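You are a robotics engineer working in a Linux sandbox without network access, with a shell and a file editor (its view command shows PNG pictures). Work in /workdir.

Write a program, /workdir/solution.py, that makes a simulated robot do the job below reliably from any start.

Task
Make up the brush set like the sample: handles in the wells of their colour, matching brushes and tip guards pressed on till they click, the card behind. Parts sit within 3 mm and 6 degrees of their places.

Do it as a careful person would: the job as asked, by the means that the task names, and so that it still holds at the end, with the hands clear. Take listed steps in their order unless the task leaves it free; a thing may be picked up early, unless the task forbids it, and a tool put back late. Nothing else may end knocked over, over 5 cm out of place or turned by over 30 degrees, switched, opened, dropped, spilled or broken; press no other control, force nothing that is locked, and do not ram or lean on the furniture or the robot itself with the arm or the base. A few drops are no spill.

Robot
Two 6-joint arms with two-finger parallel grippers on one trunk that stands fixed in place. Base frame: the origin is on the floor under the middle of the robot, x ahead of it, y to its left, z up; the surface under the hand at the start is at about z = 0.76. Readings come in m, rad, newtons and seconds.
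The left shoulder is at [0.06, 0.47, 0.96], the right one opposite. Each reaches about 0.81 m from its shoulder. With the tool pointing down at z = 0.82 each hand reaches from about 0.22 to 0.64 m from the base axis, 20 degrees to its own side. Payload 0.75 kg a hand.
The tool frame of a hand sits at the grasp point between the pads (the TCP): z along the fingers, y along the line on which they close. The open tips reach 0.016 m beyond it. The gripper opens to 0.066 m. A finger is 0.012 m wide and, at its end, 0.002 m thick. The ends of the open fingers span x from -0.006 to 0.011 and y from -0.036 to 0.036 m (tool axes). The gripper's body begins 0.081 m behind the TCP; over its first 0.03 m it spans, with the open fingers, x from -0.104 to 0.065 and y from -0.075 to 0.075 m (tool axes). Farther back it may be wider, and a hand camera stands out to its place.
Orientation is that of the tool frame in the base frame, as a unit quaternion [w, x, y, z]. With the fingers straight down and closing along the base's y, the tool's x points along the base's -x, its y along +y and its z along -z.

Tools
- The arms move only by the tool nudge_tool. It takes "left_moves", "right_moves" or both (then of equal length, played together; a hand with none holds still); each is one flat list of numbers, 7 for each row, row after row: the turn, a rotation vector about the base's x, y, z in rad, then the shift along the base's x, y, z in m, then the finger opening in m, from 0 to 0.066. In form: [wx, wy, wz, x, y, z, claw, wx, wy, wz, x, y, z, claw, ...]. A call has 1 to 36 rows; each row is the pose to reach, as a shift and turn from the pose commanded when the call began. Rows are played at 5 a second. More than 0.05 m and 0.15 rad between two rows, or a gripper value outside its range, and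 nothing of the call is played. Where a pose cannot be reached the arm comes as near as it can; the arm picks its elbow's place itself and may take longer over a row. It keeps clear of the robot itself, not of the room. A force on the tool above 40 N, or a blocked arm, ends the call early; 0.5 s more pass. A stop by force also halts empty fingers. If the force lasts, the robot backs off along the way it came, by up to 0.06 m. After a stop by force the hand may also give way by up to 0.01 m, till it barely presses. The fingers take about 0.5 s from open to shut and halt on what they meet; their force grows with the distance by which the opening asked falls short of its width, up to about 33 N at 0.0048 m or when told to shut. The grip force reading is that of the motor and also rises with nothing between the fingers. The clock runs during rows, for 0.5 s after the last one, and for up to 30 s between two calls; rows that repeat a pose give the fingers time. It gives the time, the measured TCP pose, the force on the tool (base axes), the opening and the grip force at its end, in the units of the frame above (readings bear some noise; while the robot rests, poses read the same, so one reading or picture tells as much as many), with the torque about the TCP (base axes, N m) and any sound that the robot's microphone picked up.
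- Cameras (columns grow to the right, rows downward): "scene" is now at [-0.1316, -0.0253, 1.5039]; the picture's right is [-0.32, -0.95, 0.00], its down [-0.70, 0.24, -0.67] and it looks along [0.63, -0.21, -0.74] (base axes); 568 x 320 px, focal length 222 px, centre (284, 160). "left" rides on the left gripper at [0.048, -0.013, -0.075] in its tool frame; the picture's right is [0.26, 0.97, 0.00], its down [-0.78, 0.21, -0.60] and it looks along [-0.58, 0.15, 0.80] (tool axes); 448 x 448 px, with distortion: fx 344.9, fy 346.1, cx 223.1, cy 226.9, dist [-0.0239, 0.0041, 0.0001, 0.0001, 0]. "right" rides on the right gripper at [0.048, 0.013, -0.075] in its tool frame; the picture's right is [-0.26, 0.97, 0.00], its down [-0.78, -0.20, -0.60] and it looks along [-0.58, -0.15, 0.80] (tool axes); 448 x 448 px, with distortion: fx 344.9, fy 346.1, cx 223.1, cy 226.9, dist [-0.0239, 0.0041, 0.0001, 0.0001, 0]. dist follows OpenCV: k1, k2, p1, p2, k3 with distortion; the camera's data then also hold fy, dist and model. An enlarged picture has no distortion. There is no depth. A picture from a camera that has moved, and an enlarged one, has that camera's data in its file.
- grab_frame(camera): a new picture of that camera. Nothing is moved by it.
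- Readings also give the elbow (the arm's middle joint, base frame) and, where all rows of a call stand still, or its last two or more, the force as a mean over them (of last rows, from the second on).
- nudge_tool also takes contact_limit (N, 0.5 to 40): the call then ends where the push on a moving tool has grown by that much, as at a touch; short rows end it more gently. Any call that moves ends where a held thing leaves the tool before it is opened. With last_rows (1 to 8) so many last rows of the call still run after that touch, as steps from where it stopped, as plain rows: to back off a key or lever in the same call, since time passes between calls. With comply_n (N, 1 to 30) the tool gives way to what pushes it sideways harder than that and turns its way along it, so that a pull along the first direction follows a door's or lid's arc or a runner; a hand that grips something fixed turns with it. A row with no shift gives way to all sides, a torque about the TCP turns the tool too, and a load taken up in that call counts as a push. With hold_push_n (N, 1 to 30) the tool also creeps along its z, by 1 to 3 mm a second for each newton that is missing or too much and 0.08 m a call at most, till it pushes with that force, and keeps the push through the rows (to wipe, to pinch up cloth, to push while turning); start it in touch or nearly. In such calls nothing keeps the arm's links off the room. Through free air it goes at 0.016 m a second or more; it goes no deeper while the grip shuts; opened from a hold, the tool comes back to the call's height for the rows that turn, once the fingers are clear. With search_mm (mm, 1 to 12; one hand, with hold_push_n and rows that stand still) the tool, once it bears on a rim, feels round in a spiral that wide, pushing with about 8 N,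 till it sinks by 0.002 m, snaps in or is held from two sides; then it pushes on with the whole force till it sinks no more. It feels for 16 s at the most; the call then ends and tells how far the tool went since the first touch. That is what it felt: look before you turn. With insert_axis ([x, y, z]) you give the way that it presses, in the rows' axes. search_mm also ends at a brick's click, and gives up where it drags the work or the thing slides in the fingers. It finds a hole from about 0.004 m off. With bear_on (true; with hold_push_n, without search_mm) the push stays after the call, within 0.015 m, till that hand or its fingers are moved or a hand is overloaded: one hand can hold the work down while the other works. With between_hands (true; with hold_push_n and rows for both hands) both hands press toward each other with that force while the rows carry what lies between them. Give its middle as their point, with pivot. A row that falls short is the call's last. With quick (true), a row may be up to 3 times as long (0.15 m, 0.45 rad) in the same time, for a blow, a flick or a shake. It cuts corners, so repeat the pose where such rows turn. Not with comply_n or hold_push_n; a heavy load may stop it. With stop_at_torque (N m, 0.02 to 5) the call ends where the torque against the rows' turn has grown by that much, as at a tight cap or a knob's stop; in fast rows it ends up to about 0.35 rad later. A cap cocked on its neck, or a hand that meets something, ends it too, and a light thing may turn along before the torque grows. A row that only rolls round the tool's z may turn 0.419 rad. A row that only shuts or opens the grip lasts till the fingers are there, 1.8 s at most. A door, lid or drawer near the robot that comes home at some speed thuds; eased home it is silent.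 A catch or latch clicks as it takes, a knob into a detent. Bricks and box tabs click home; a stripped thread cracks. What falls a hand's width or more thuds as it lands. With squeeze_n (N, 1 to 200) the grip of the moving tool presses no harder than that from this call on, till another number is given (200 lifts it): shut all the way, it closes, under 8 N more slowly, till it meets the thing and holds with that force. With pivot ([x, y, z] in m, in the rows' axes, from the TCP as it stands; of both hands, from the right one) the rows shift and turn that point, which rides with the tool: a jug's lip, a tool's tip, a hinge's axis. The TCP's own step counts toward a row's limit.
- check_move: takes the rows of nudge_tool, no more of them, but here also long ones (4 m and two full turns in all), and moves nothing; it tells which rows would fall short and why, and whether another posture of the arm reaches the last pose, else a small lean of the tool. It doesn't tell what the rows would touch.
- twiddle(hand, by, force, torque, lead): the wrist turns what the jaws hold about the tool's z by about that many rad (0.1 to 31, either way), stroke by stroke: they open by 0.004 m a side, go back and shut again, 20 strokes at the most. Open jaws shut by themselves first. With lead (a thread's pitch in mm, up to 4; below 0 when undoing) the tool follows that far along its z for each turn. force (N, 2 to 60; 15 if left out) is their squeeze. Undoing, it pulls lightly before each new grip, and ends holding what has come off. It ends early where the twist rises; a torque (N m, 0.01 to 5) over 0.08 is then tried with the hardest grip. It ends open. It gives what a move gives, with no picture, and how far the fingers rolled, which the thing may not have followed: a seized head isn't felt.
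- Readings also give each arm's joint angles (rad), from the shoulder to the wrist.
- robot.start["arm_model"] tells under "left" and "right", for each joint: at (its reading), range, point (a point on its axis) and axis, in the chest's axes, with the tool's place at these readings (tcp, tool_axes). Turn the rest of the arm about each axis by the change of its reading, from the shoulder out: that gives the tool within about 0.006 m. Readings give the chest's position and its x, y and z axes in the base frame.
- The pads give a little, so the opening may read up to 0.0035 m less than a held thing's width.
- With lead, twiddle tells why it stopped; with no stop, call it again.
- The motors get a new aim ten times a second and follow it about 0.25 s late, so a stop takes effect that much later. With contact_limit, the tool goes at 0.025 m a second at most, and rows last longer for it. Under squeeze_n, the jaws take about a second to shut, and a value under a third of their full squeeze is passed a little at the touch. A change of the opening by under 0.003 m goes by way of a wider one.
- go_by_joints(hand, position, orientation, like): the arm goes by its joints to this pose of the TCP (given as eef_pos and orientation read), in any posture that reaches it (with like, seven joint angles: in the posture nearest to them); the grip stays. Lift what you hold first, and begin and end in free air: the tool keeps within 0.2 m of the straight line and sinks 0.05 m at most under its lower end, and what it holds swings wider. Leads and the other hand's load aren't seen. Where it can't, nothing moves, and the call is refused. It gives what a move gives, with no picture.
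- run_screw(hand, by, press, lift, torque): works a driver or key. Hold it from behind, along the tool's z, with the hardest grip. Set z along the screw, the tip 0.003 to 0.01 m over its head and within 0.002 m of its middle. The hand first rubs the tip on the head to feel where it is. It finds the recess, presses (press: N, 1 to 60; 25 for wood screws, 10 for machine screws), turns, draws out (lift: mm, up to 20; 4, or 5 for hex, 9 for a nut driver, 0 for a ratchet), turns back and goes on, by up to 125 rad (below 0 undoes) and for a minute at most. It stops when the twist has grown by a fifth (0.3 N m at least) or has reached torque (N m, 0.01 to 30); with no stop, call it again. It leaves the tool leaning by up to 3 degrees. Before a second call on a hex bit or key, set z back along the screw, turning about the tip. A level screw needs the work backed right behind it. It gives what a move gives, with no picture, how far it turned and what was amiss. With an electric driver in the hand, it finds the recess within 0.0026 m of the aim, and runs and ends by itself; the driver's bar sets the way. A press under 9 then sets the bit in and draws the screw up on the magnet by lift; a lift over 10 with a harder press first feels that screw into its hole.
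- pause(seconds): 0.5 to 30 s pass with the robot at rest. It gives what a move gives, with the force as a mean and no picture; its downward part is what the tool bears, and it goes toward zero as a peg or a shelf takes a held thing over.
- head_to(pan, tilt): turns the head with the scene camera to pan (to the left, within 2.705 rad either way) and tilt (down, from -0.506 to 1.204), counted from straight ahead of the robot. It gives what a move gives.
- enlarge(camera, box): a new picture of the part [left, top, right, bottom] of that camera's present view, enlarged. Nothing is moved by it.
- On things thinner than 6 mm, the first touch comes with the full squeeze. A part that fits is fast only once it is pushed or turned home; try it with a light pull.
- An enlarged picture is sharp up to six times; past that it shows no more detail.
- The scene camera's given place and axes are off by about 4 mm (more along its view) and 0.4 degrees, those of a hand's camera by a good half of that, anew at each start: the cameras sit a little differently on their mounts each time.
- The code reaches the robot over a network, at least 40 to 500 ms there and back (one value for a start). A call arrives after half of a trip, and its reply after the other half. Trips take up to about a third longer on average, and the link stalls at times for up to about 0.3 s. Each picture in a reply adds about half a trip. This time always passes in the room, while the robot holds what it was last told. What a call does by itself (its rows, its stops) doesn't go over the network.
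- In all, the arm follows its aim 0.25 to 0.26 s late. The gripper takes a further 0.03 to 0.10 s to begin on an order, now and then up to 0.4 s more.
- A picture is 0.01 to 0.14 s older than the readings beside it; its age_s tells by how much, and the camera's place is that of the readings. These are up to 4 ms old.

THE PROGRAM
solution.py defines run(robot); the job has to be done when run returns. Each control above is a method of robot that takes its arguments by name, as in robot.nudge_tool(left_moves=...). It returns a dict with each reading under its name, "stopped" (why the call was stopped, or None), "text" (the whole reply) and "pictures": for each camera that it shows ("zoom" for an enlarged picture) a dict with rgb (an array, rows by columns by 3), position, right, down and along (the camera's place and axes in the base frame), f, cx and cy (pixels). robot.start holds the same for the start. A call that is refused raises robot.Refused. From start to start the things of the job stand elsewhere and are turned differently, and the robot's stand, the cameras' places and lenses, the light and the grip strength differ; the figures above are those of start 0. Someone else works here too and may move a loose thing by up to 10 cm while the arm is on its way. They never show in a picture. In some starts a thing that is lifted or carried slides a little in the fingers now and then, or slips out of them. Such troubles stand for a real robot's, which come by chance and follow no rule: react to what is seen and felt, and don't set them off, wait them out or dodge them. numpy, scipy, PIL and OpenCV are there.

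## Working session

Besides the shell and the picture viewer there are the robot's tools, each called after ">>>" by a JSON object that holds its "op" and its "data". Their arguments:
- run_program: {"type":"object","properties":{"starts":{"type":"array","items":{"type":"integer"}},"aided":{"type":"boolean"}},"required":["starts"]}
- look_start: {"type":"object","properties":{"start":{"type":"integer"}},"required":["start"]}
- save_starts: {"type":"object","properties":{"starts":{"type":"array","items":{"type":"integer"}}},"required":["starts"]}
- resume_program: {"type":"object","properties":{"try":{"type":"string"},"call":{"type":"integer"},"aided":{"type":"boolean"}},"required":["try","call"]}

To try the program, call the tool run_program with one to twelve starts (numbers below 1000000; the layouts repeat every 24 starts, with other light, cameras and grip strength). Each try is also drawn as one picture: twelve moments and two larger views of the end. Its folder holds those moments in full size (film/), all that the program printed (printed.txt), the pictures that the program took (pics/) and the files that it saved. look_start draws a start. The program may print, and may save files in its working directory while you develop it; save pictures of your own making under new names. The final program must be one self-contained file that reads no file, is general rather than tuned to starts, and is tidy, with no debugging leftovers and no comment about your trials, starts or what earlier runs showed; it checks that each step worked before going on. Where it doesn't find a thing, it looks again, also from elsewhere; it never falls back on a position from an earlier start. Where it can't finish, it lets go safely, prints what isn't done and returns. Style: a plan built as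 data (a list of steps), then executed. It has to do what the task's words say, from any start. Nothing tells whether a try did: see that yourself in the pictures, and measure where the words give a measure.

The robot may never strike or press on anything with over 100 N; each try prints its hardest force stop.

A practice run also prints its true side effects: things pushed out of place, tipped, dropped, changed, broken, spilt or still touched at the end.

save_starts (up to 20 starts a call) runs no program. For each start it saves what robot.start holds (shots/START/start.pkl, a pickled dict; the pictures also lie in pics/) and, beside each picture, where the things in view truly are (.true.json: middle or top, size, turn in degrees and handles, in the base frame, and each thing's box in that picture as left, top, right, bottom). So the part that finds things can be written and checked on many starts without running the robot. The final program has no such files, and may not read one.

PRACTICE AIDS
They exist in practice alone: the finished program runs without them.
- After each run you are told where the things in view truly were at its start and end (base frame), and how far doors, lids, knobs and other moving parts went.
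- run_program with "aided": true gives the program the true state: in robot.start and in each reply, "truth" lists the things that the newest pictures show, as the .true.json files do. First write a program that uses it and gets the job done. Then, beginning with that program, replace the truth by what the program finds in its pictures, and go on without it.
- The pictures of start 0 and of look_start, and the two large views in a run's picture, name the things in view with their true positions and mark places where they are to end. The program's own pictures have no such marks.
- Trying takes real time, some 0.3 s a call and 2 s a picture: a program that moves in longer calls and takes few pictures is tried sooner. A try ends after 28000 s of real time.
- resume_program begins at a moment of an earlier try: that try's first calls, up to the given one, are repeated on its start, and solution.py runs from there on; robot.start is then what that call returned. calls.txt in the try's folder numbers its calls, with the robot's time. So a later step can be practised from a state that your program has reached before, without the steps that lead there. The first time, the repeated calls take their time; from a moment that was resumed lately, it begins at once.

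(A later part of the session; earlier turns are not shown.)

>>> {"op": "run_program", "data": {"starts": [0], "aided": true}}

```text
start 0: the program ran to its end; ended at 7 s after 9 calls; force stops 0; side effects: none; picture: runs/004_start0/film.png
truly, at the start (base frame, m): empty brush stand middle [0.407, -0.146, 0.778], turned 155.0 degrees; red handle middle [0.454, 0.103, 0.809], turned -90.0 degrees; yellow handle middle [0.455, 0.211, 0.809], turned -90.0 degrees; green handle middle [0.454, 0.049, 0.809], turned -90.0 degrees; blue handle middle [0.455, 0.157, 0.809], turned -90.0 degrees; header card middle [0.501, -0.406, 0.826], turned -82.0 degrees; thin nylon brush middle [0.389, -0.394, 0.837], turned -82.0 degrees; red tip guard middle [0.365, 0.065, 0.777], turned 93.0 degrees; slim nylon brush middle [0.403, -0.501, 0.837], turned -82.0 degrees; yellow tip guard middle [0.379, 0.172, 0.777], turned -46.0 degrees; medium nylon brush middle [0.381, -0.341, 0.837], turned -82.0 degrees; green tip guard middle [0.36, 0.212, 0.777], turned -90.0 degrees; thick nylon brush middle [0.396, -0.448, 0.837], turned -82.0 degrees; blue tip guard middle [0.359, 0.104, 0.777], turned -90.0 degrees; brush board middle [0.442, -0.414, 0.772], turned -82.0 degrees; handle board middle [0.409, 0.13, 0.77], turned -90.0 degrees
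truly, at the end (base frame, m): empty brush stand middle [0.407, -0.146, 0.778], turned 155.0 degrees; red handle middle [0.454, 0.103, 0.809], turned -90.0 degrees; green handle middle [0.454, 0.049, 0.809], turned -90.0 degrees; blue handle middle [0.455, 0.157, 0.809], turned -90.0 degrees; header card middle [0.501, -0.406, 0.826], turned -82.0 degrees; thin nylon brush middle [0.389, -0.394, 0.837], turned -82.0 degrees; red tip guard middle [0.365, 0.065, 0.777], turned 93.0 degrees; slim nylon brush middle [0.403, -0.501, 0.837], turned -82.0 degrees; yellow tip guard middle [0.379, 0.172, 0.777], turned -46.0 degrees; medium nylon brush middle [0.381, -0.341, 0.837], turned -82.0 degrees; green tip guard middle [0.36, 0.212, 0.777], turned -90.0 degrees; thick nylon brush middle [0.396, -0.448, 0.837], turned -82.0 degrees; blue tip guard middle [0.359, 0.104, 0.777], turned -90.0 degrees; handle board middle [0.409, 0.13, 0.77], turned -90.0 degrees; bench drawer middle [0.408, -0.07, 0.669], slid to 0.0 (shut 0.0, open 0.25); dotted arm cloth middle [0.61, -0.292, 0.766], its own corners [[0.547, -0.159, 0.763], [0.575, -0.431, 0.763], [0.58, -0.432, 0.769], [0.553, -0.161, 0.769]], 53% lying open
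truly, parts that move: bench drawer slides from 0 (shut) to 250 (open) mm: 0 at the start, 0 to 0 on the way, 0 at the end
1], "right joints allow a turn about the tool's z of": [2.967, -2.967], 'chest position': [-0.0, 0.0001, 0.9601], 'chest axes': [[1.0, 0.0, 0.0], [0.0, 1.0, 0.0], [0.0, 0.0, 1.0]], 'head pan, tilt': [-0.325, 0.838]}
time_s: 5.8
left_eef_pos: [0.3284, 0.1333, 0.9178]
left_orientation: [0.073, 0.256, 0.964, -0.025]
left_contact_force: [5.5, -5.7, -0.8]
left_ft_torque: [0.09, 0.13, 0.07]
left_grip_width: 0.066
left_finger_force: 0.0
left_joint angles: [0.922, 0.236, 0.0, 1.758, -0.059, 1.005, 0.429]
left_elbow: [0.1372, 0.3681, 1.238]
right_eef_pos: [0.3894, -0.1529, 0.9169]
right_orientation: [-0.002, -0.342, 0.94, 0.001]
right_contact_force: [-1.7, -1.1, 1.4]
right_ft_torque: [-0.2, 0.06, 0.01]
right_grip_width: 0.066
right_finger_force: 0.2
right_joint angles: [0.764, 0.407, 0.0, 1.487, 0.003, 1.251, 0.065]
right_elbow: [0.1849, -0.35, 1.2121]
chest position: [-0.0, 0.0001, 0.9601]
chest axes: [[1.0, 0.0, 0.0], [0.0, 1.0, 0.0], [0.0, 0.0, 1.0]]
head pan, tilt: [-0.452, 0.7]
4.00 times; it has an f, cx and cy of its own (320, 568, 3)
taken
time_s: 7.2
left_eef_pos: [0.3283, 0.1334, 0.9179]
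left_orientation: [0.073, 0.256, 0.964, -0.025]
left_contact_force: [3.5, -4.0, 0.9]
left_mean force: [4.22, -5.15, -0.81]
left_ft_torque: [0.07, 0.11, 0.05]
left_grip_width: 0.066
left_finger_force: 0.0
left_joint angles: [0.922, 0.234, 0.0, 1.758, -0.059, 1.005, 0.429]
left_elbow: [0.1372, 0.3681, 1.238]
right_eef_pos: [0.3895, -0.1528, 0.9169]
right_orientation: [-0.002, -0.342, 0.94, 0.001]
right_contact_force: [-0.4, -1.3, 0.8]
right_mean force: [-1.47, -1.15, 1.28]
right_ft_torque: [-0.19, 0.05, 0.02]
right_grip_width: 0.066
right_finger_force: 0.0
right_joint angles: [0.764, 0.407, 0.0, 1.487, 0.003, 1.251, 0.065]
right_elbow: [0.1849, -0.35, 1.2121]
chest position: [-0.0, 0.0001, 0.9601]
chest axes: [[1.0, 0.0, 0.0], [0.0, 1.0, 0.0], [0.0, 0.0, 1.0]]
head pan, tilt: [-0.452, 0.7] ['stopped', 'text', 'time_s', 'left_eef_pos', 'left_orientation', 'left_contact_force', 'left_mean force', 'left_ft_torque', 'left_grip_width', 'left_finger_force', 'left_joint angles', 'left_elbow', 'right_eef_pos', 'right_orientation', 'right_contact_force', 'right_mean force', 'right_ft_torque', 'right_grip_width', 'right_finger_force', 'right_joint angles', 'right_elbow', 'chest position', 'chest axes', 'head pan, tilt', 'truth', 'pictures']
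right hand would fall short: row 1 (row 1: the arm is stretched; short by 0.139 m and 0.0 rad; no clear posture reaches the last pose from here)
```

```bash
cd /workdir/runs/004_start0; ls . pics film; cat calls.txt; head -c 7000 printed.txt | tail -c 4200
```

```text
.:
calls.txt
film
film.png
pics
printed.txt
solution.py

film:
00_0s.png
01_0s.png
02_6s.png
03_6s.png
04_6s.png
05_6s.png
06_6s.png
07_6s.png
08_6s.png
09_6s.png
10_7s.png
11_7s.png

pics:
000_left.json
000_left.png
000_right.json
000_right.png
000_scene.json
000_scene.png
002_zoom.json
002_zoom.png
004_zoom.json
004_zoom.png
007_zoom.json
007_zoom.png
008_scene.json
008_scene.png
1 2.0 s nudge_tool
2 2.1 s enlarge
3 4.5 s nudge_tool
4 4.6 s enlarge
5 5.8 s head_to
6 6.0 s enlarge
7 6.1 s grab_frame
8 7.2 s pause
9 7.3 s check_move
7.1, -1.3]
left_ft_torque: [0.11, 0.1, 0.02]
left_grip_width: 0.066
left_finger_force: 0.1
left_joint angles: [0.92, 0.237, 0.0, 1.752, -0.059, 1.011, 0.429]
left_elbow: [0.138, 0.3679, 1.2379]
right_eef_pos: [0.3552, -0.3745, 1.0316]
right_orientation: [-0.006, -0.001, 1.0, -0.001]
right_contact_force: [-1.8, -1.0, -1.4]
right_ft_torque: [0.01, -0.14, 0.0]
right_grip_width: 0.066
right_finger_force: 0.0
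right_joint angles: [0.312, -0.148, 0.0, 1.833, 0.002, 1.47, 0.309]
right_elbow: [0.0741, -0.465, 1.2659]
left joints allow a turn about the tool's z of: [3.491, -2.618]
chest position: [-0.0, 0.0001, 0.9601]
chest axes: [[1.0, 0.0, 0.0], [0.0, 1.0, 0.0], [0.0, 0.0, 1.0]]
head pan, tilt: [-0.325, 0.838]
{'stopped': None, 'time_s': 2.0, 'left_eef_pos': [0.3287, 0.1329, 0.9186], 'left_orientation': [0.072, 0.255, 0.964, -0.024], 'left_contact_force': [4.7, -7.1, -1.3], 'left_ft_torque': [0.11, 0.1, 0.02], 'left_grip_width': 0.066, 'left_finger_force': 0.1, 'left_joint angles': [0.92, 0.237, 0.0, 1.752, -0.059, 1.011, 0.429], 'left_elbow': [0.138, 0.3679, 1.2379], 'right_eef_pos': [0.3552, -0.3745, 1.0316], 'right_orientation': [-0.006, -0.001, 1.0, -0.001], 'right_contact_force': [-1.8, -1.0, -1.4], 'right_ft_torque': [0.01, -0.14, 0.0], 'right_grip_width': 0.066, 'right_finger_force': 0.0, 'right_joint angles': [0.312, -0.148, 0.0, 1.833, 0.002, 1.47, 0.309], 'right_elbow': [0.0741, -0.465, 1.2659], "left joints allow a turn about the tool's z of": [3.491, -2.618], 'chest position': [-0.0, 0.0001, 0.9601], 'chest axes': [[1.0, 0.0, 0.0], [0.0, 1.0, 0.0], [0.0, 0.0, 1.0]], 'head pan, tilt': [-0.325, 0.838]}
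1.98 times; it has an f, cx and cy of its own {'position': array([0.2725, 0.1531, 0.9844]), 'right': array([ 0.2597,  0.9644, -0.0491]), 'down': array([ 0.6925, -0.1505,  0.7055]), 'along': array([ 0.673 , -0.2172, -0.707 ]), 'f': 683.8, 'cx': 246.2, 'cy': 353.6, 'age_s': 0.108} (448, 448, 3)
right [ 0.39 -0.15  0.92] real 4.234707355499268 []
time_s: 4.5
left_eef_pos: [0.3285, 0.1332, 0.9178]
left_orientation: [0.073, 0.255, 0.964, -0.025]
left_contact_force: [4.5, -5.5, -0.8]
left_ft_torque: [0.08, 0.15, 0.04]
left_grip_width: 0.066
left_finger_force: 0.1
left_joint angles: [0.92, 0.236, 0.0, 1.756, -0.059, 1.005, 0.429]
left_elbow: [0.1372, 0.3681, 1.238]
right_eef_pos: [0.3876, -0.1544, 0.9168]
right_orientation: [-0.006, -0.339, 0.941, -0.001]
right_contact_force: [-4.5, -4.2, -0.9]
right_ft_torque: [-0.17, 0.1, 0.01]
right_grip_width: 0.066
right_finger_force: 0.1
right_joint angles: [0.764, 0.405, 0.0, 1.491, 0.003, 1.26, 0.073]
right_elbow: [0.1849, -0.35, 1.2121]
right joints allow a turn about the tool's z of: [2.967, -2.967]
chest position: [-0.0, 0.0001, 0.9601]
chest axes: [[1.0, 0.0, 0.0], [0.0, 1.0, 0.0], [0.0, 0.0, 1.0]]
head pan, tilt: [-0.325, 0.838]
{'stopped': None, 'time_s': 4.5, 'left_eef_pos': [0.3285, 0.1332, 0.9178], 'left_orientation': [0.073, 0.255, 0.964, -0.025], 'left_contact_force': [4.5, -5.5, -0.8], 'left_ft_torque': [0.08, 0.15, 0.04], 'left_grip_width': 0.066, 'left_finger_force': 0.1, 'left_joint angles': [0.92, 0.236, 0.0, 1.756, -0.059, 1.005, 0.429], 'left_elbow': [0.1372, 0.3681, 1.238], 'right_eef_pos': [0.3876, -0.1544, 0.9168], 'right_orientation': [-0.006, -0.339, 0.941, -0.001], 'right_contact_force': [-4.5, -4.2, -0.9], 'right_ft_torque': [-0.17, 0.1, 0.01], 'right_grip_width': 0.066, 'right_finger_force': 0.1, 'right_joint angles':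 [0.764, 0.405, 0.0, 1.491, 0.003, 1.26, 0.073], 'right_elbow': [0.1849, -0.35, 1.2121], "right joints allow a turn about the tool's z of": [2.967, -2.967], 'chest position': [-0.0, 0.0001, 0.9601], 'chest axes': [[1.0, 0.0, 0.0], [0.0, 1.0, 0.0], [0.0, 0.0, 1.0]], 'head pan, tilt': [-0.325, 0.838]}
time_s: 5.8
left_eef_pos: [0.3284, 0.1333, 0.9178]
left_orientation: [0.073, 0.256, 0.964, -0.025]
left_contact_force: [5.5, -5.7, -0.8]
left_ft_torque: [0.09, 0.13, 0.07]
left_grip_width: 0.066
left_finger_force: 0.0
left_joint angles: [0.922, 0.236, 0.0, 1.758, -0.059, 1.005, 0.429]
left_elbow: [0.1372, 0.3681, 1.238]
right_eef_pos: [0.3894, -0.1529, 0.9169]
right_orientation: [-0.002, -0.342, 0.94, 0.001]
right_contact_force: [-1.7, -1.1, 1.4]
right_f
```

View /workdir/runs/004_start0/film.png

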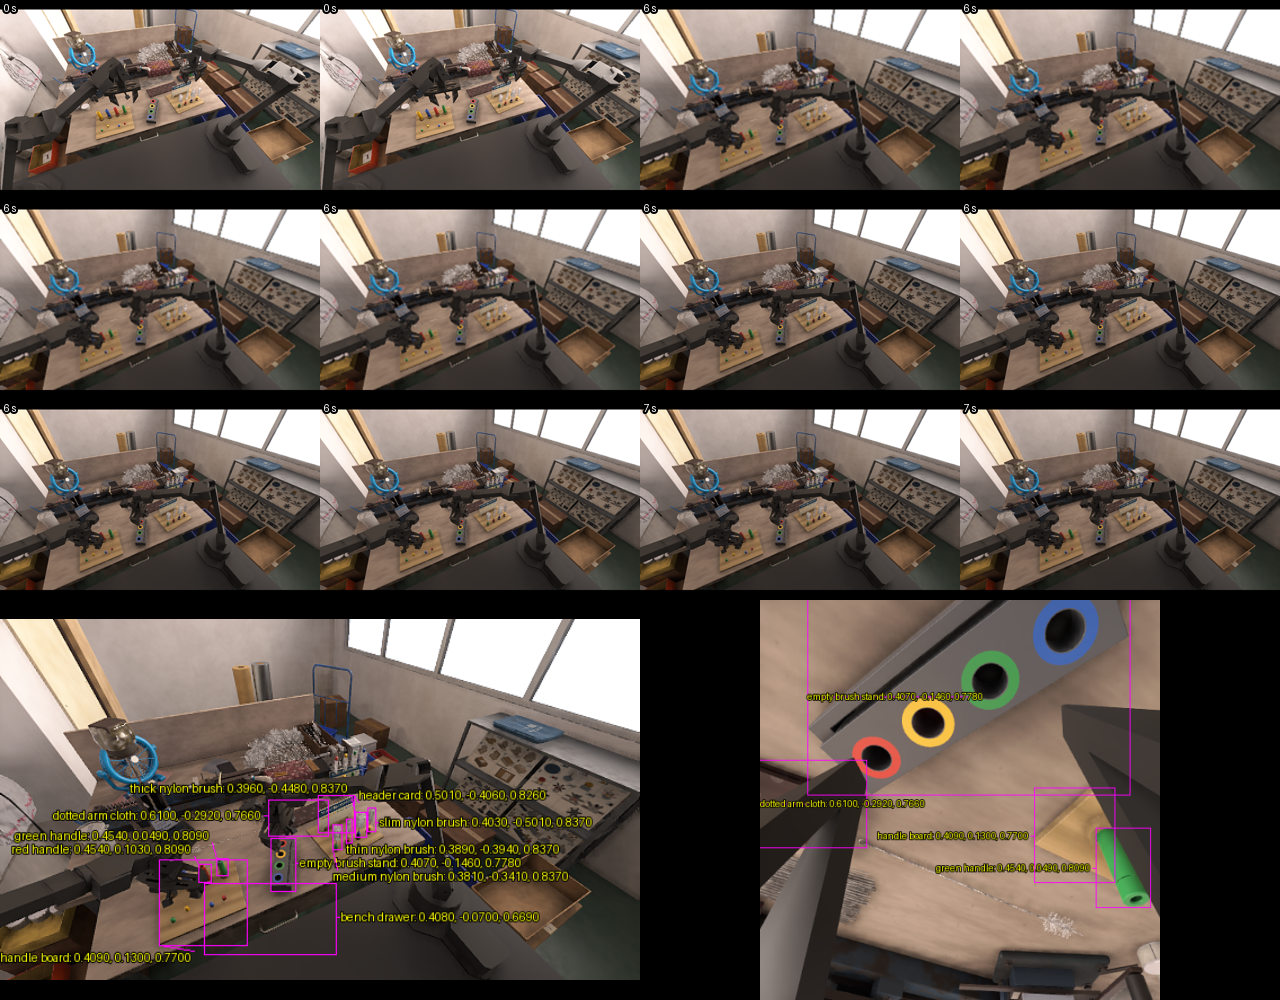

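```bash
cd /workdir; cat > dev/tile.py <<'E'
import sys
from PIL import Image, ImageDraw
def tile(out,files,cols=3,w=600):
    ims=[Image.open(f).convert('RGB') for f in files]
    ims=[i.resize((w,int(i.height*w/i.width)),Image.BICUBIC) for i in ims]
    h=max(i.height for i in ims); rows=(len(ims)+cols-1)//cols
    c=Image.new('RGB',(min(cols,len(ims))*w,rows*h))
    for k,i in enumerate(ims):
        ImageDraw.Draw(i).text((3,3),files[k].split('/')[-1],fill=(255,255,0))
        c.paste(i,((k%cols)*w,(k//cols)*h))
    c.save(out)
if __name__=='__main__':
    tile('/workdir/v.png',sys.argv[3:],int(sys.argv[1]),int(sys.argv[2]))
E
python3 dev/tile.py 3 640 runs/004_start0/pics/00[247]_zoom.png; grep -n real runs/004_start0/printed.txt
```

```text
2:left [0.33 0.13 0.92] real 3.1738405227661133 []
26:right [ 0.39 -0.15  0.92] real 4.234707355499268 []
```

View /workdir/v.png

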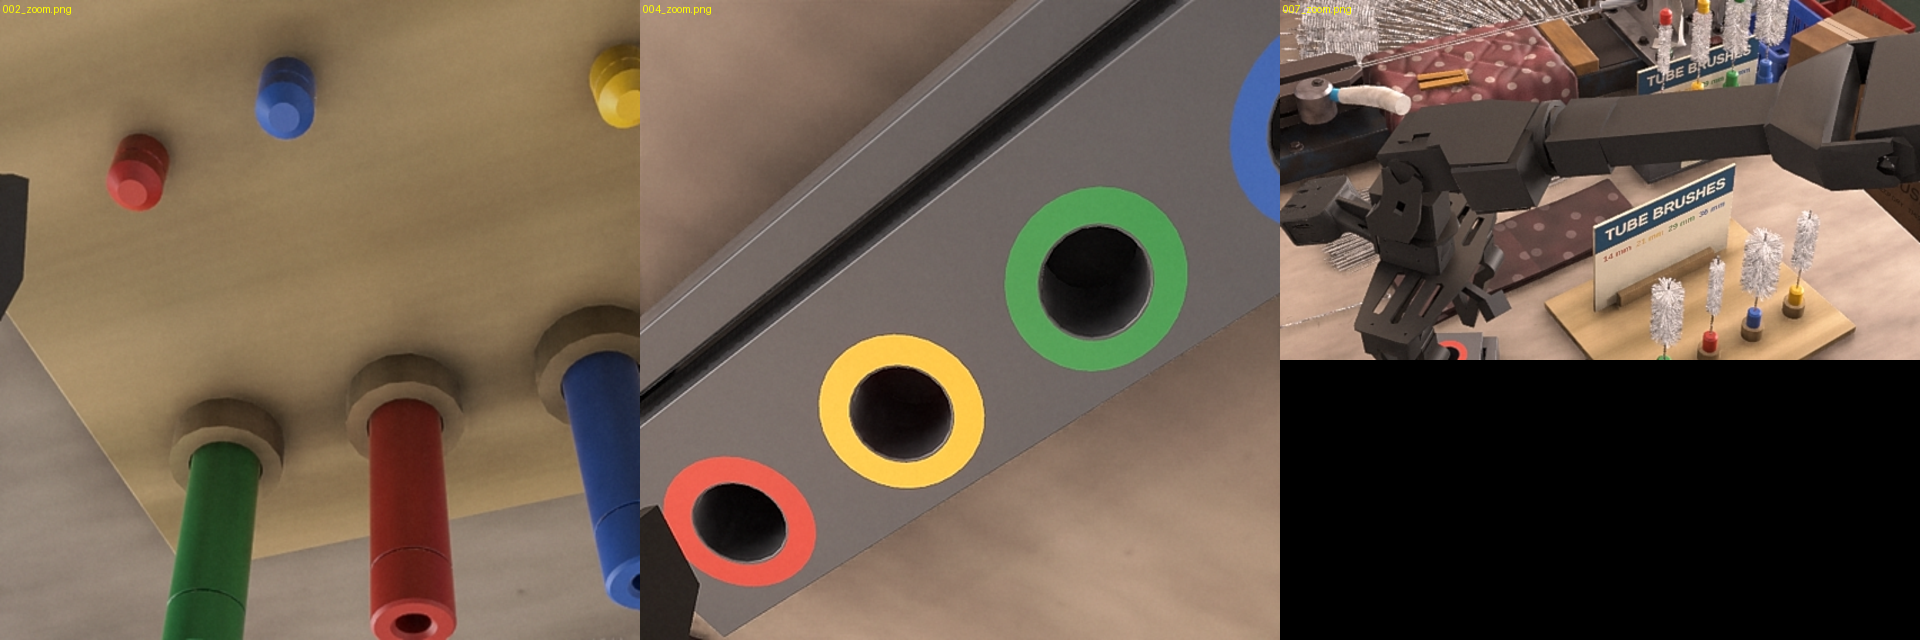

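```bash
cd /workdir && cat > dev/kin.py <<'E'
import numpy as np
from scipy.spatial.transform import Rotation as Rot
def R_of(q): return Rot.from_quat([q[1],q[2],q[3],q[0]]).as_matrix()
def rv(w): return Rot.from_rotvec(w).as_matrix()
def logm(R): return Rot.from_matrix(R).as_rotvec()
def Rx(a): return rv([a,0,0])
def Ry(a): return rv([0,a,0])
def Rz(a): return rv([0,0,a])
D=np.radians
SH={'left':np.array([.06,.47,.96]),'right':np.array([.06,-.47,.96])}
L1,L2,L3,A1=0.3059,0.3,0.1997,0.1974
def tool(az,tilt,roll=0):
    return Rz(az)@Ry(-tilt)@np.diag([-1.,1,-1])@Rz(roll)
def radial(h,p): return np.arctan2(p[1]-SH[h][1],p[0]-SH[h][0])
def fk(h,q):
    s=1 if h=='right' else -1
    R=Rz(s*q[0]); e=SH[h]+R@Ry(q[1]+A1)@[0,0,L1]
    F=R@Ry(q[1]+q[3]); w=e+F@[0,0,L2]
    T=F@Rz(s*q[4])@Ry(q[5])@Rz(s*q[6])
    return w+T[:,2]*L3,T
def ik(h,p,R):
    s=1 if h=='right' else -1
    w=np.array(p)-R[:,2]*L3-SH[h]
    a=np.arctan2(w[1],w[0]); r=np.hypot(w[0],w[1]); d=np.linalg.norm(w)
    if d>L1+L2: return None
    b=np.arccos((L1*L1+d*d-L2*L2)/(2*L1*d)); c=np.arccos((L1*L1+L2*L2-d*d)/(2*L1*L2))
    u=np.arctan2(r,w[2])-b; f=u+np.pi-c
    M=(Rz(a)@Ry(f)).T@R
    out=[]
    for sg in (1,-1):
        q5=sg*np.arccos(np.clip(M[2,2],-1,1)); q4=np.arctan2(sg*M[1,2],sg*M[0,2]); q6=np.arctan2(sg*M[2,1],-sg*M[2,0])
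        out.append(np.array([s*a,u-A1,0,f-u+A1,s*q4,q5,s*q6]))
    return sorted(out,key=lambda q:abs(q[4]))
if __name__=='__main__':
    import pickle
    for n in (0,9,15):
        s=pickle.load(open(f'/workdir/shots/{n}/start.pkl','rb'))
        for h in SH:
            p,R=fk(h,s[h+'_joint angles']); print(p-s[h+'_eef_pos'],logm(R.T@R_of(s[h+'_orientation'])),ik(h,p,R)[0]-s[h+'_joint angles'])
    print(fk('left',[0.922, 0.236, 0.0, 1.758, -0.059, 1.005, 0.429]),R_of([0.073, 0.255, 0.964, -0.025]))
E
python3 dev/kin.py
cat > dev/ex.py <<'E'
import sys; sys.path.insert(0,'/workdir/dev')
from kin import *
import pickle,time
class Ex:
    def __init__(s,robot):
        s.r=robot; s.last=robot.start; s.g={h:robot.start[h+'_grip_width'] for h in SH}; s.log=[]
        s.cmd={h:list(s.pose(h)) for h in SH}
    def pose(s,h): return np.array(s.last[h+'_eef_pos']),R_of(s.last[h+'_orientation'])
    def rep(s,h,tag=''):
        r=s.last;p,R=s.pose(h)
        print(tag,h,'t',r['time_s'],'p',p,'err mm',np.round((p-s.cmd[h][0])*1e3,1),'deg',np.round(np.degrees(logm(R@s.cmd[h][1].T)),1),'F',r[h+'_contact_force'],'g',r[h+'_grip_width'],r[h+'_finger_force'],'q',r[h+'_joint angles'],r['stopped'],[l for l in r['text'].split('\n') if not l.startswith(('left_','right_','chest','head pan','time_s','left joints','right joints'))])
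    def go(s,h,p=None,R=None,g=None,hold=0,v=0.03,**kw):
        p0,R0=s.cmd[h]; p=p0 if p is None else np.array(p,float); R=R0 if R is None else R
        if g is not None: s.g[h]=g
        w=logm(R@R0.T); d=p-p0
        n=int(max(np.linalg.norm(w)/0.14,np.linalg.norm(d)/v))+1
        rows=[]
        for i in list(range(1,n+1))+[n]*hold: rows+=list(w*i/n)+list(d*i/n)+[min(s.g[h],0.066)]
        s.last=s.r.nudge_tool(**{h+'_moves':[float(x) for x in rows]},**kw)
        s.cmd[h]=[p,R]; s.rep(h)
        if s.last['stopped']: s.cmd[h]=list(s.pose(h))
        return s.last
    def by(s,h,d,**kw): return s.go(h,s.cmd[h][0]+np.array(d),**kw)
    def pause(s,h,t=0.5):
        s.last=s.r.pause(seconds=t); s.rep(h,'pause')
    def snap(s,c,box=None,tag=''):
        r=s.r.grab_frame(camera=c) if box is None else s.r.enlarge(camera=c,box=[int(b) for b in box])
        pic=r['pictures'][c if box is None else 'zoom']
        s.log.append(dict(cam=c,tag=tag,pic=pic,read={k:v for k,v in s.last.items() if k not in('pictures','truth')},truth=r.get('truth')))
        pickle.dump(s.log,open('log.pkl','wb'))
        return pic
E
cat > solution.py <<'E'
import sys; sys.path.insert(0,'/workdir/dev')
from ex import *
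def run(robot):
    e=Ex(robot)
    h='right'
    e.go(h,[0.39,-0.15,0.92],tool(D(44),0)); e.pause(h); e.pause(h); e.snap(h)
    for d in ([1,0,0],[1,0,0],[1,0,0],[-1,0,0],[-1,0,0],[-1,0,0],[0,1,0],[0,1,0],[0,1,0],[0,-1,0],[0,-1,0],[0,-1,0],[0,0,1],[0,0,1],[0,0,1],[0,0,-1],[0,0,-1],[0,0,-1]):
        e.by(h,np.array(d)*1e-3,hold=1)
    e.pause(h,2)
    for p,az,t in [([0.38,-0.16,0.95],44,15),([0.36,-0.18,0.95],10,15),([0.34,-0.20,0.88],44,45),([0.33,-0.21,0.84],44,60)]:
        e.go(h,p,tool(D(az),D(t)),hold=2); e.snap(h)
    e.go(h,[0.33,-0.25,0.95],tool(D(20),D(20)))
    e.go(h,[0.33,-0.42,0.95],tool(D(0),D(20)))
    e.go(h,[0.33,-0.42,0.86],tool(D(0),D(35)),hold=2); e.snap(h); e.snap(h,[150,30,374,254])
    e.go(h,[0.33,-0.42,0.93],tool(D(0),D(35)),hold=2); e.snap(h);  e.snap(h,[150,150,374,374])
    e.go(h,[0.45,-0.45,1.0],tool(D(0),D(35)),hold=2); e.snap(h);  e.snap(h,[112,112,336,336])
    e.go(h,g=0.0,hold=3); e.snap(h)
    e.go(h,g=0.016,hold=3); e.snap(h)
    e.go(h,g=0.035,hold=3); e.snap(h)
E
```

```text
[-9.94765566e-05 -5.59841426e-04 -2.55408199e-04] [ 0.00130712 -0.00277184  0.00098177] [ 2.22044605e-16  1.22124533e-15  0.00000000e+00  3.33066907e-16
  1.87628160e-17 -1.33226763e-15  4.44089210e-16]
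[ 1.19966416e-04  2.32723497e-04 -4.21157418e-05] [ 0.00010068 -0.00242069  0.00078533] [ 5.55111512e-17 -4.44089210e-16  0.00000000e+00  4.44089210e-16
  6.93889390e-18  2.22044605e-16  1.11022302e-16]
[ 0.00035677  0.00040611 -0.0001422 ] [ 0.00111048 -0.00103631 -0.00055729] [-1.66533454e-16 -2.77555756e-17  0.00000000e+00  0.00000000e+00
 -1.34441069e-17  2.22044605e-16 -8.32667268e-17]
[0.00085846 0.00017388 0.00013075] [-0.00132159  0.00066652  0.00199208] [ 2.77555756e-17  8.32667268e-17  0.00000000e+00 -6.66133815e-16
  3.62520989e-19  8.88178420e-16  1.38777878e-17]
[-0.00047499 -0.00012695  0.00019782] [-0.00012178 -0.00112627 -0.00100938] [-2.22044605e-16 -3.33066907e-16  0.00000000e+00  4.44089210e-16
  2.34129024e-18 -2.22044605e-16  0.00000000e+00]
[ 1.57505418e-04 -1.06555645e-05  5.49836325e-05] [0.00083594 0.00033694 0.00050532] [ 2.77555756e-17 -5.55111512e-17  0.00000000e+00  6.66133815e-16
  8.67361738e-19 -2.22044605e-16  2.77555756e-17]
(array([0.32803983, 0.13297995, 0.9170066 ]), array([[-0.85773412,  0.49844048,  0.12589388],
       [ 0.49147205,  0.86686777, -0.08363907],
       [-0.15082244, -0.00986676, -0.98851163]])) [[-0.85933068  0.49515383  0.12795881]
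 [ 0.48785584  0.8687361  -0.08540651]
 [-0.1534518  -0.01096698 -0.98809527]]
```

>>> {"op": "run_program", "data": {"starts": [0]}}

```text
start 0: the program ran to its end; ended at 48 s after 48 calls; force stops 0; side effects: none; picture: runs/005_start0/film.png
truly, at the start (base frame, m): empty brush stand middle [0.407, -0.146, 0.778], turned 155.0 degrees; red handle middle [0.454, 0.103, 0.809], turned -90.0 degrees; yellow handle middle [0.455, 0.211, 0.809], turned -90.0 degrees; green handle middle [0.454, 0.049, 0.809], turned -90.0 degrees; blue handle middle [0.455, 0.157, 0.809], turned -90.0 degrees; header card middle [0.501, -0.406, 0.826], turned -82.0 degrees; thin nylon brush middle [0.389, -0.394, 0.837], turned -82.0 degrees; red tip guard middle [0.365, 0.065, 0.777], turned 93.0 degrees; slim nylon brush middle [0.403, -0.501, 0.837], turned -82.0 degrees; yellow tip guard middle [0.379, 0.172, 0.777], turned -46.0 degrees; medium nylon brush middle [0.381, -0.341, 0.837], turned -82.0 degrees; green tip guard middle [0.36, 0.212, 0.777], turned -90.0 degrees; thick nylon brush middle [0.396, -0.448, 0.837], turned -82.0 degrees; blue tip guard middle [0.359, 0.104, 0.777], turned -90.0 degrees; brush board middle [0.442, -0.414, 0.772], turned -82.0 degrees; handle board middle [0.409, 0.13, 0.77], turned -90.0 degrees
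truly, at the end (base frame, m): empty brush stand middle [0.407, -0.146, 0.778], turned 155.0 degrees; red handle middle [0.454, 0.103, 0.809], turned -90.0 degrees; yellow handle middle [0.455, 0.211, 0.809], turned -90.0 degrees; green handle middle [0.454, 0.049, 0.809], turned -90.0 degrees; blue handle middle [0.455, 0.157, 0.809], turned -90.0 degrees; header card middle [0.508, -0.41, 0.826], turned -81.0 degrees; thin nylon brush middle [0.395, -0.4, 0.837], turned -84.0 degrees; red tip guard middle [0.365, 0.065, 0.777], turned 93.0 degrees; slim nylon brush middle [0.411, -0.507, 0.837], turned -82.0 degrees; yellow tip guard middle [0.379, 0.172, 0.777], turned -46.0 degrees; medium nylon brush middle [0.388, -0.347, 0.837], turned -84.0 degrees; green tip guard middle [0.36, 0.212, 0.777], turned -90.0 degrees; thick nylon brush middle [0.403, -0.454, 0.837], turned -82.0 degrees; blue tip guard middle [0.359, 0.104, 0.777], turned -90.0 degrees; brush board middle [0.449, -0.42, 0.772], turned -81.0 degrees; dotted arm cloth middle [0.61, -0.292, 0.766], its own corners [[0.547, -0.159, 0.763], [0.575, -0.431, 0.763], [0.58, -0.432, 0.769], [0.553, -0.161, 0.769]], 53% lying open
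truly, parts that move: bench drawer slides from 0 (shut) to 250 (open) mm: 0 at the start, 0 to 0 on the way, 0 at the end
1.74, 0.007, 0.962, -0.009] None []
 right t 28.8 p [ 0.3615 -0.1795  0.9426] err mm [ 1.5  0.5 -7.4] deg [-0.5  0.3  0.1] F [3.6, 4.7, -1.2] g 0.066 0.1 q [0.845, 0.141, 0.0, 1.815, -0.194, 0.998, 0.757] None []
 right t 31.0 p [ 0.3432 -0.1983  0.8868] err mm [3.2 1.7 6.8] deg [-2.1  4.3 -4.6] F [3.8, 3.5, -1.2] g 0.066 0.1 q [0.791, 0.003, 0.0, 2.395, -0.881, 0.066, 0.976] None ["right hand out of reach, approached as far as the arm can: row 6 (row 6: the arm can't take that pose from this posture; short by 0.01 m and 0.105 rad)"]
 right t 31.9 p [ 0.3433 -0.1984  0.8868] err mm [13.3 11.6 46.8] deg [-12.3  15.3  -4.2] F [3.1, 2.6, -1.0] g 0.066 0.2 q [0.791, 0.003, 0.0, 2.395, -0.897, 0.066, 0.983] None ["right hand out of reach, approached as far as the arm can: row 1 (row 1: the arm can't take that pose from this posture; short by 0.021 m and 0.14 rad)"]
 right t 32.9 p [ 0.3427 -0.199   0.887 ] err mm [ 12.7  51.  -63. ] deg [ 11.1 -17.3  19.2] F [4.7, 2.5, -2.4] g 0.066 0.2 q [0.791, 0.0, 0.0, 2.398, -0.899, 0.065, 0.984] None ["right hand out of reach, approached as far as the arm can: row 1 (row 1: the arm can't take that pose from this posture; short by 0.018 m and 0.122 rad)"]
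 right t 35.2 p [ 0.3416 -0.3663  0.8876] err mm [ 11.6  53.7 -62.4] deg [  4.3 -20.6  18.9] F [4.8, 2.3, -0.2] g 0.066 0.0 q [0.354, -0.288, 0.0, 2.712, -1.058, 0.003, 1.08] None []
 right t 37.7 p [ 0.3441 -0.3679  0.8033] err mm [ 14.1  52.1 -56.7] deg [ -1.1 -20.6  19.8] F [2.6, -0.5, 4.0] g 0.066 0.0 q [0.422, 0.384, 0.0, 2.854, 0.134, -1.058, -0.082] None []
 right t 39.6 p [ 0.3405 -0.3685  0.8689] err mm [ 10.5  51.5 -61.1] deg [ -0.4 -20.1  19.8] F [1.9, 0.4, -7.3] g 0.066 0.0 q [0.415, -0.103, 0.0, 2.878, 0.183, -0.592, -0.162] None []
 right t 41.9 p [ 0.4597 -0.3964  0.9395] err mm [  9.7  53.6 -60.5] deg [ -0.2 -20.3  20. ] F [-4.4, 0.0, -0.5] g 0.066 0.1 q [0.106, -0.096, 0.0, 2.442, -0.798, -0.218, 0.597] None []
 right t 44.0 p [ 0.4608 -0.3979  0.94  ] err mm [ 10.8  52.1 -60. ] deg [ -0.  -20.3  19.3] F [-3.5, -1.6, 0.3] g 0.0 25.3 q [0.105, -0.096, 0.0, 2.44, -0.77, -0.215, 0.579] None []
 right t 45.8 p [ 0.4598 -0.3978  0.9384] err mm [  9.8  52.2 -61.6] deg [ -0.3 -19.7  19.7] F [-3.4, 0.7, -0.6] g 0.016 0.0 q [0.105, -0.094, 0.0, 2.438, -0.817, -0.206, 0.62] None []
 right t 47.5 p [ 0.4602 -0.398   0.9388] err mm [ 10.2  52.  -61.2] deg [ -0.4 -19.8  19.7] F [-3.2, -0.2, -0.3] g 0.035 0.1 q [0.105, -0.094, 0.0, 2.438, -0.81, -0.206, 0.613] None []
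```

```bash
cd /workdir; cut -c1-200 runs/005_start0/printed.txt | head -24; ls runs/005_start0 runs/005_start0/pics | tr '\n' ' '; python3 dev/tile.py 4 448 $(ls runs/005_start0/pics/*.png | grep -v 000_)
```

```text
 right t 2.4 p [ 0.3873 -0.1534  0.9166] err mm [-2.7 -3.4 -3.4] deg [-0.2  0.7 -0.4] F [-4.7, -5.1, -0.9] g 0.066 0.0 q [0.766, 0.407, 0.0, 1.489, 0.005, 1.258, 0.003] None []
pause right t 3.7 p [ 0.3883 -0.1522  0.9165] err mm [-1.7 -2.2 -3.5] deg [-0.1  0.6 -0.4] F [-4.7, -4.2, -0.6] g 0.066 0.1 q [0.766, 0.41, 0.0, 1.484, 0.005, 1.258, 0.003] None []
pause right t 4.8 p [ 0.3884 -0.1521  0.9165] err mm [-1.6 -2.1 -3.5] deg [-0.1  0.6 -0.4] F [-4.5, -4.8, -0.8] g 0.066 0.0 q [0.766, 0.41, 0.0, 1.482, 0.005, 1.258, 0.003] None []
 right t 5.9 p [ 0.3885 -0.152   0.9166] err mm [-2.5 -2.  -3.4] deg [-0.1  0.6 -0.1] F [-3.7, -2.2, -0.3] g 0.066 0.1 q [0.766, 0.41, 0.0, 1.482, 0.005, 1.258, -0.003] None []
 right t 6.9 p [ 0.3894 -0.1513  0.9166] err mm [-2.6 -1.3 -3.4] deg [-0.1  0.5  0. ] F [-5.1, -4.8, -0.3] g 0.066 0.1 q [0.766, 0.414, 0.0, 1.478, 0.005, 1.258, -0.005] None []
 right t 7.9 p [ 0.3904 -0.1506  0.9171] err mm [-2.6 -0.6 -2.9] deg [-0.1  0.5  0. ] F [-5.4, -4.6, -1.0] g 0.066 0.1 q [0.766, 0.417, 0.0, 1.471, 0.005, 1.26, -0.007] None []
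 right t 8.9 p [ 0.3904 -0.1507  0.9171] err mm [-1.6 -0.7 -2.9] deg [-0.1  0.5  0. ] F [-1.0, -0.3, 1.6] g 0.066 0.0 q [0.766, 0.417, 0.0, 1.471, 0.005, 1.26, -0.007] None []
 right t 9.8 p [ 0.3904 -0.1507  0.917 ] err mm [-0.6 -0.7 -3. ] deg [-0.1  0.5  0. ] F [-0.6, 0.3, 0.5] g 0.066 0.1 q [0.766, 0.417, 0.0, 1.471, 0.007, 1.26, -0.007] None []
 right t 10.8 p [ 0.3904 -0.1507  0.917 ] err mm [ 0.4 -0.7 -3. ] deg [-0.1  0.5  0. ] F [-0.5, 0.0, 0.0] g 0.066 0.2 q [0.766, 0.417, 0.0, 1.471, 0.007, 1.26, -0.007] None []
 right t 11.8 p [ 0.3904 -0.1508  0.9169] err mm [ 0.4 -1.8 -3.1] deg [-0.1  0.5  0. ] F [-1.3, -1.7, 0.4] g 0.066 0.1 q [0.766, 0.417, 0.0, 1.471, 0.007, 1.26, -0.007] None []
 right t 12.8 p [ 0.3903 -0.1508  0.9169] err mm [ 0.3 -2.8 -3.1] deg [-0.1  0.5  0. ] F [-1.0, -0.7, -0.2] g 0.066 0.1 q [0.766, 0.417, 0.0, 1.471, 0.007, 1.262, -0.007] None []
 right t 13.8 p [ 0.3901 -0.1503  0.9175] err mm [ 0.1 -3.3 -2.5] deg [-0.1  0.5  0. ] F [-4.9, -5.2, -1.3] g 0.066 0.1 q [0.766, 0.417, 0.0, 1.47, 0.007, 1.264, -0.005] None []
 right t 14.8 p [ 0.3901 -0.1503  0.9175] err mm [ 0.1 -2.3 -2.5] deg [-0.1  0.5  0. ] F [0.5, 0.1, 0.4] g 0.066 0.0 q [0.766, 0.417, 0.0, 1.47, 0.007, 1.264, -0.005] None []
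 right t 15.8 p [ 0.39   -0.1503  0.9174] err mm [ 0.  -1.3 -2.6] deg [-0.1  0.6  0. ] F [1.5, 1.1, 1.6] g 0.066 0.1 q [0.768, 0.417, 0.0, 1.47, 0.007, 1.264, -0.005] None []
 right t 16.8 p [ 0.3899 -0.1504  0.9171] err mm [-0.1 -0.4 -2.9] deg [-0.1  0.6  0. ] F [2.4, 3.3, 2.2] g 0.066 0.0 q [0.766, 0.417, 0.0, 1.471, 0.007, 1.264, -0.005] None []
 right t 17.8 p [ 0.3899 -0.1505  0.917 ] err mm [-0.1 -0.5 -4. ] deg [-0.1  0.6  0. ] F [-0.5, -0.2, -1.4] g 0.066 0.1 q [0.766, 0.417, 0.0, 1.471, 0.007, 1.264, -0.005] None []
 right t 18.8 p [ 0.3897 -0.1509  0.9169] err mm [-0.3 -0.9 -5.1] deg [-0.3  0.6  0. ] F [-0.3, 0.5, -0.4] g 0.066 0.0 q [0.766, 0.417, 0.0, 1.471, 0.007, 1.265, -0.005] None []
 right t 19.8 p [ 0.3896 -0.151   0.9169] err mm [-0.4 -1.  -6.1] deg [-0.3  0.6  0. ] F [0.1, 1.0, -0.9] g 0.066 0.1 q [0.766, 0.417, 0.0, 1.471, 0.007, 1.265, -0.005] None []
 right t 20.7 p [ 0.3897 -0.151   0.917 ] err mm [-0.3 -1.  -5. ] deg [-0.3  0.6  0. ] F [0.8, 0.1, -0.6] g 0.066 0.0 q [0.766, 0.417, 0.0, 1.471, 0.007, 1.265, -0.005] None []
 right t 21.7 p [ 0.3896 -0.1511  0.9169] err mm [-0.4 -1.1 -4.1] deg [-0.3  0.6  0. ] F [2.2, 2.3, 0.8] g 0.066 0.0 q [0.766, 0.417, 0.0, 1.471, 0.007, 1.265, -0.005] None []
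 right t 22.7 p [ 0.3896 -0.1511  0.9169] err mm [-0.4 -1.1 -3.1] deg [-0.3  0.6  0. ] F [2.2, 1.7, 0.9] g 0.066 0.1 q [0.766, 0.417, 0.0, 1.471, 0.007, 1.265, -0.005] None []
pause right t 25.3 p [ 0.3896 -0.1512  0.9167] err mm [-0.4 -1.2 -3.3] deg [-0.2  0.7  0. ] F [1.2, 1.7, 0.4] g 0.066 0.0 q [0.766, 0.417, 0.0, 1.471, 0.007, 1.265, -0.005] None []
 right t 26.7 p [ 0.3808 -0.1611  0.9403] err mm [ 0.8 -1.1 -9.7] deg [-0.5  1.   0.1] F [6.5, 5.3, -0.7] g 0.066 0.1 q [0.763, 0.199, 0.0, 1.74, 0.007, 0.962, -0.009] None []
 right t 28.8 p [ 0.3615 -0.1795  0.9426] err mm [ 1.5  0.5 -7.4] deg [-0.5  0.3  0.1] F [3.6, 4.7, -1.2] g 0.066 0.1 q [0.845, 0.141, 0.0, 1.815, -0.194, 0.998, 0.757] None []
runs/005_start0: calls.txt film film.png log.pkl pics printed.txt solution.py  runs/005_start0/pics: 000_left.json 000_left.png 000_right.json 000_right.png 000_scene.json 000_scene.png 004_right.json 004_right.png 029_right.json 029_right.png 031_right.json 031_right.png 034_right.json 034_right.png 036_right.json 036_right.png 041_right.json 041_right.png 042_zoom.json 042_zoom.png 044_right.json 044_right.png 045_zoom.json 045_zoom.png 047_right.json 047_right.png 048_zoom.json 048_zoom.png 051_right.json 051_right.png 053_right.json 053_right.png 055_right.json 055_right.png 
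```

View /workdir/v.png

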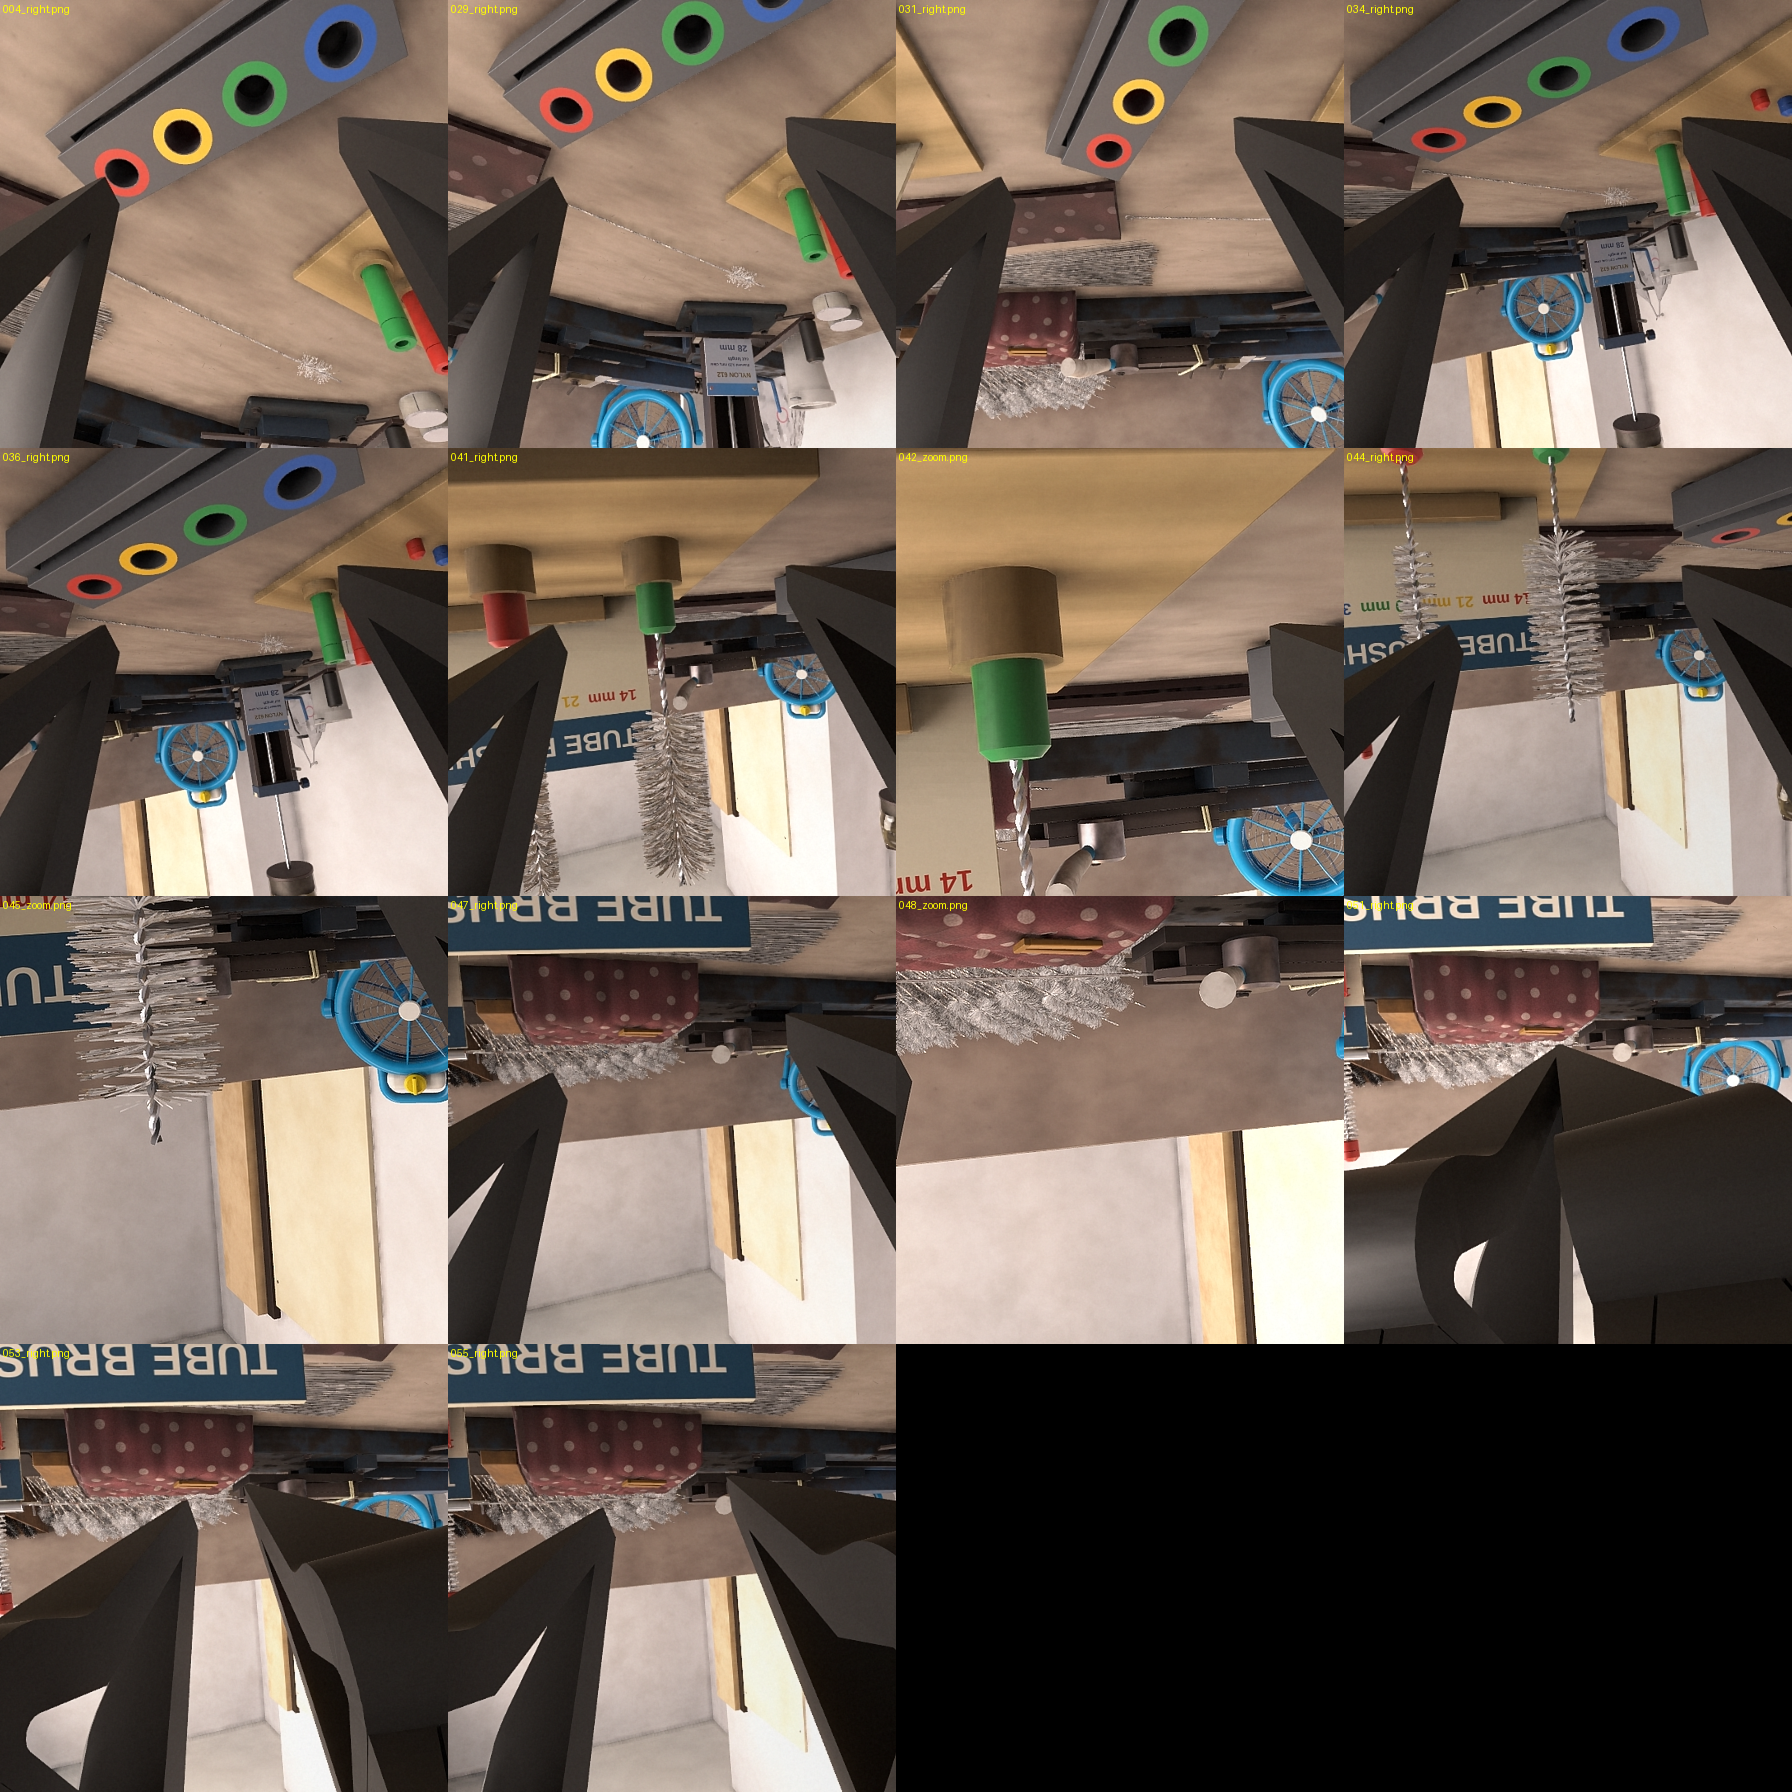

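```bash
cd /workdir && cat > dev/colstat.py <<'E'
import pickle,json,numpy as np,cv2
from PIL import Image
ims=[]
for s in range(24):
    st=pickle.load(open(f'shots/{s}/start.pkl','rb'))
    ims.append(cv2.resize(st['pictures']['left']['rgb'],(300,300),interpolation=cv2.INTER_AREA))
Image.fromarray(np.vstack([np.hstack(ims[i*6:i*6+6]) for i in range(4)])).save('v.png')
ims=[]
for s in range(24):
    st=pickle.load(open(f'shots/{s}/start.pkl','rb'))
    ims.append(cv2.resize(st['pictures']['scene']['rgb'],(454,256),interpolation=cv2.INTER_AREA))
Image.fromarray(np.vstack([np.hstack(ims[i*4:i*4+4]) for i in range(6)])).save('v2.png')
E
python3 dev/colstat.py
```

```text
(no output)
```

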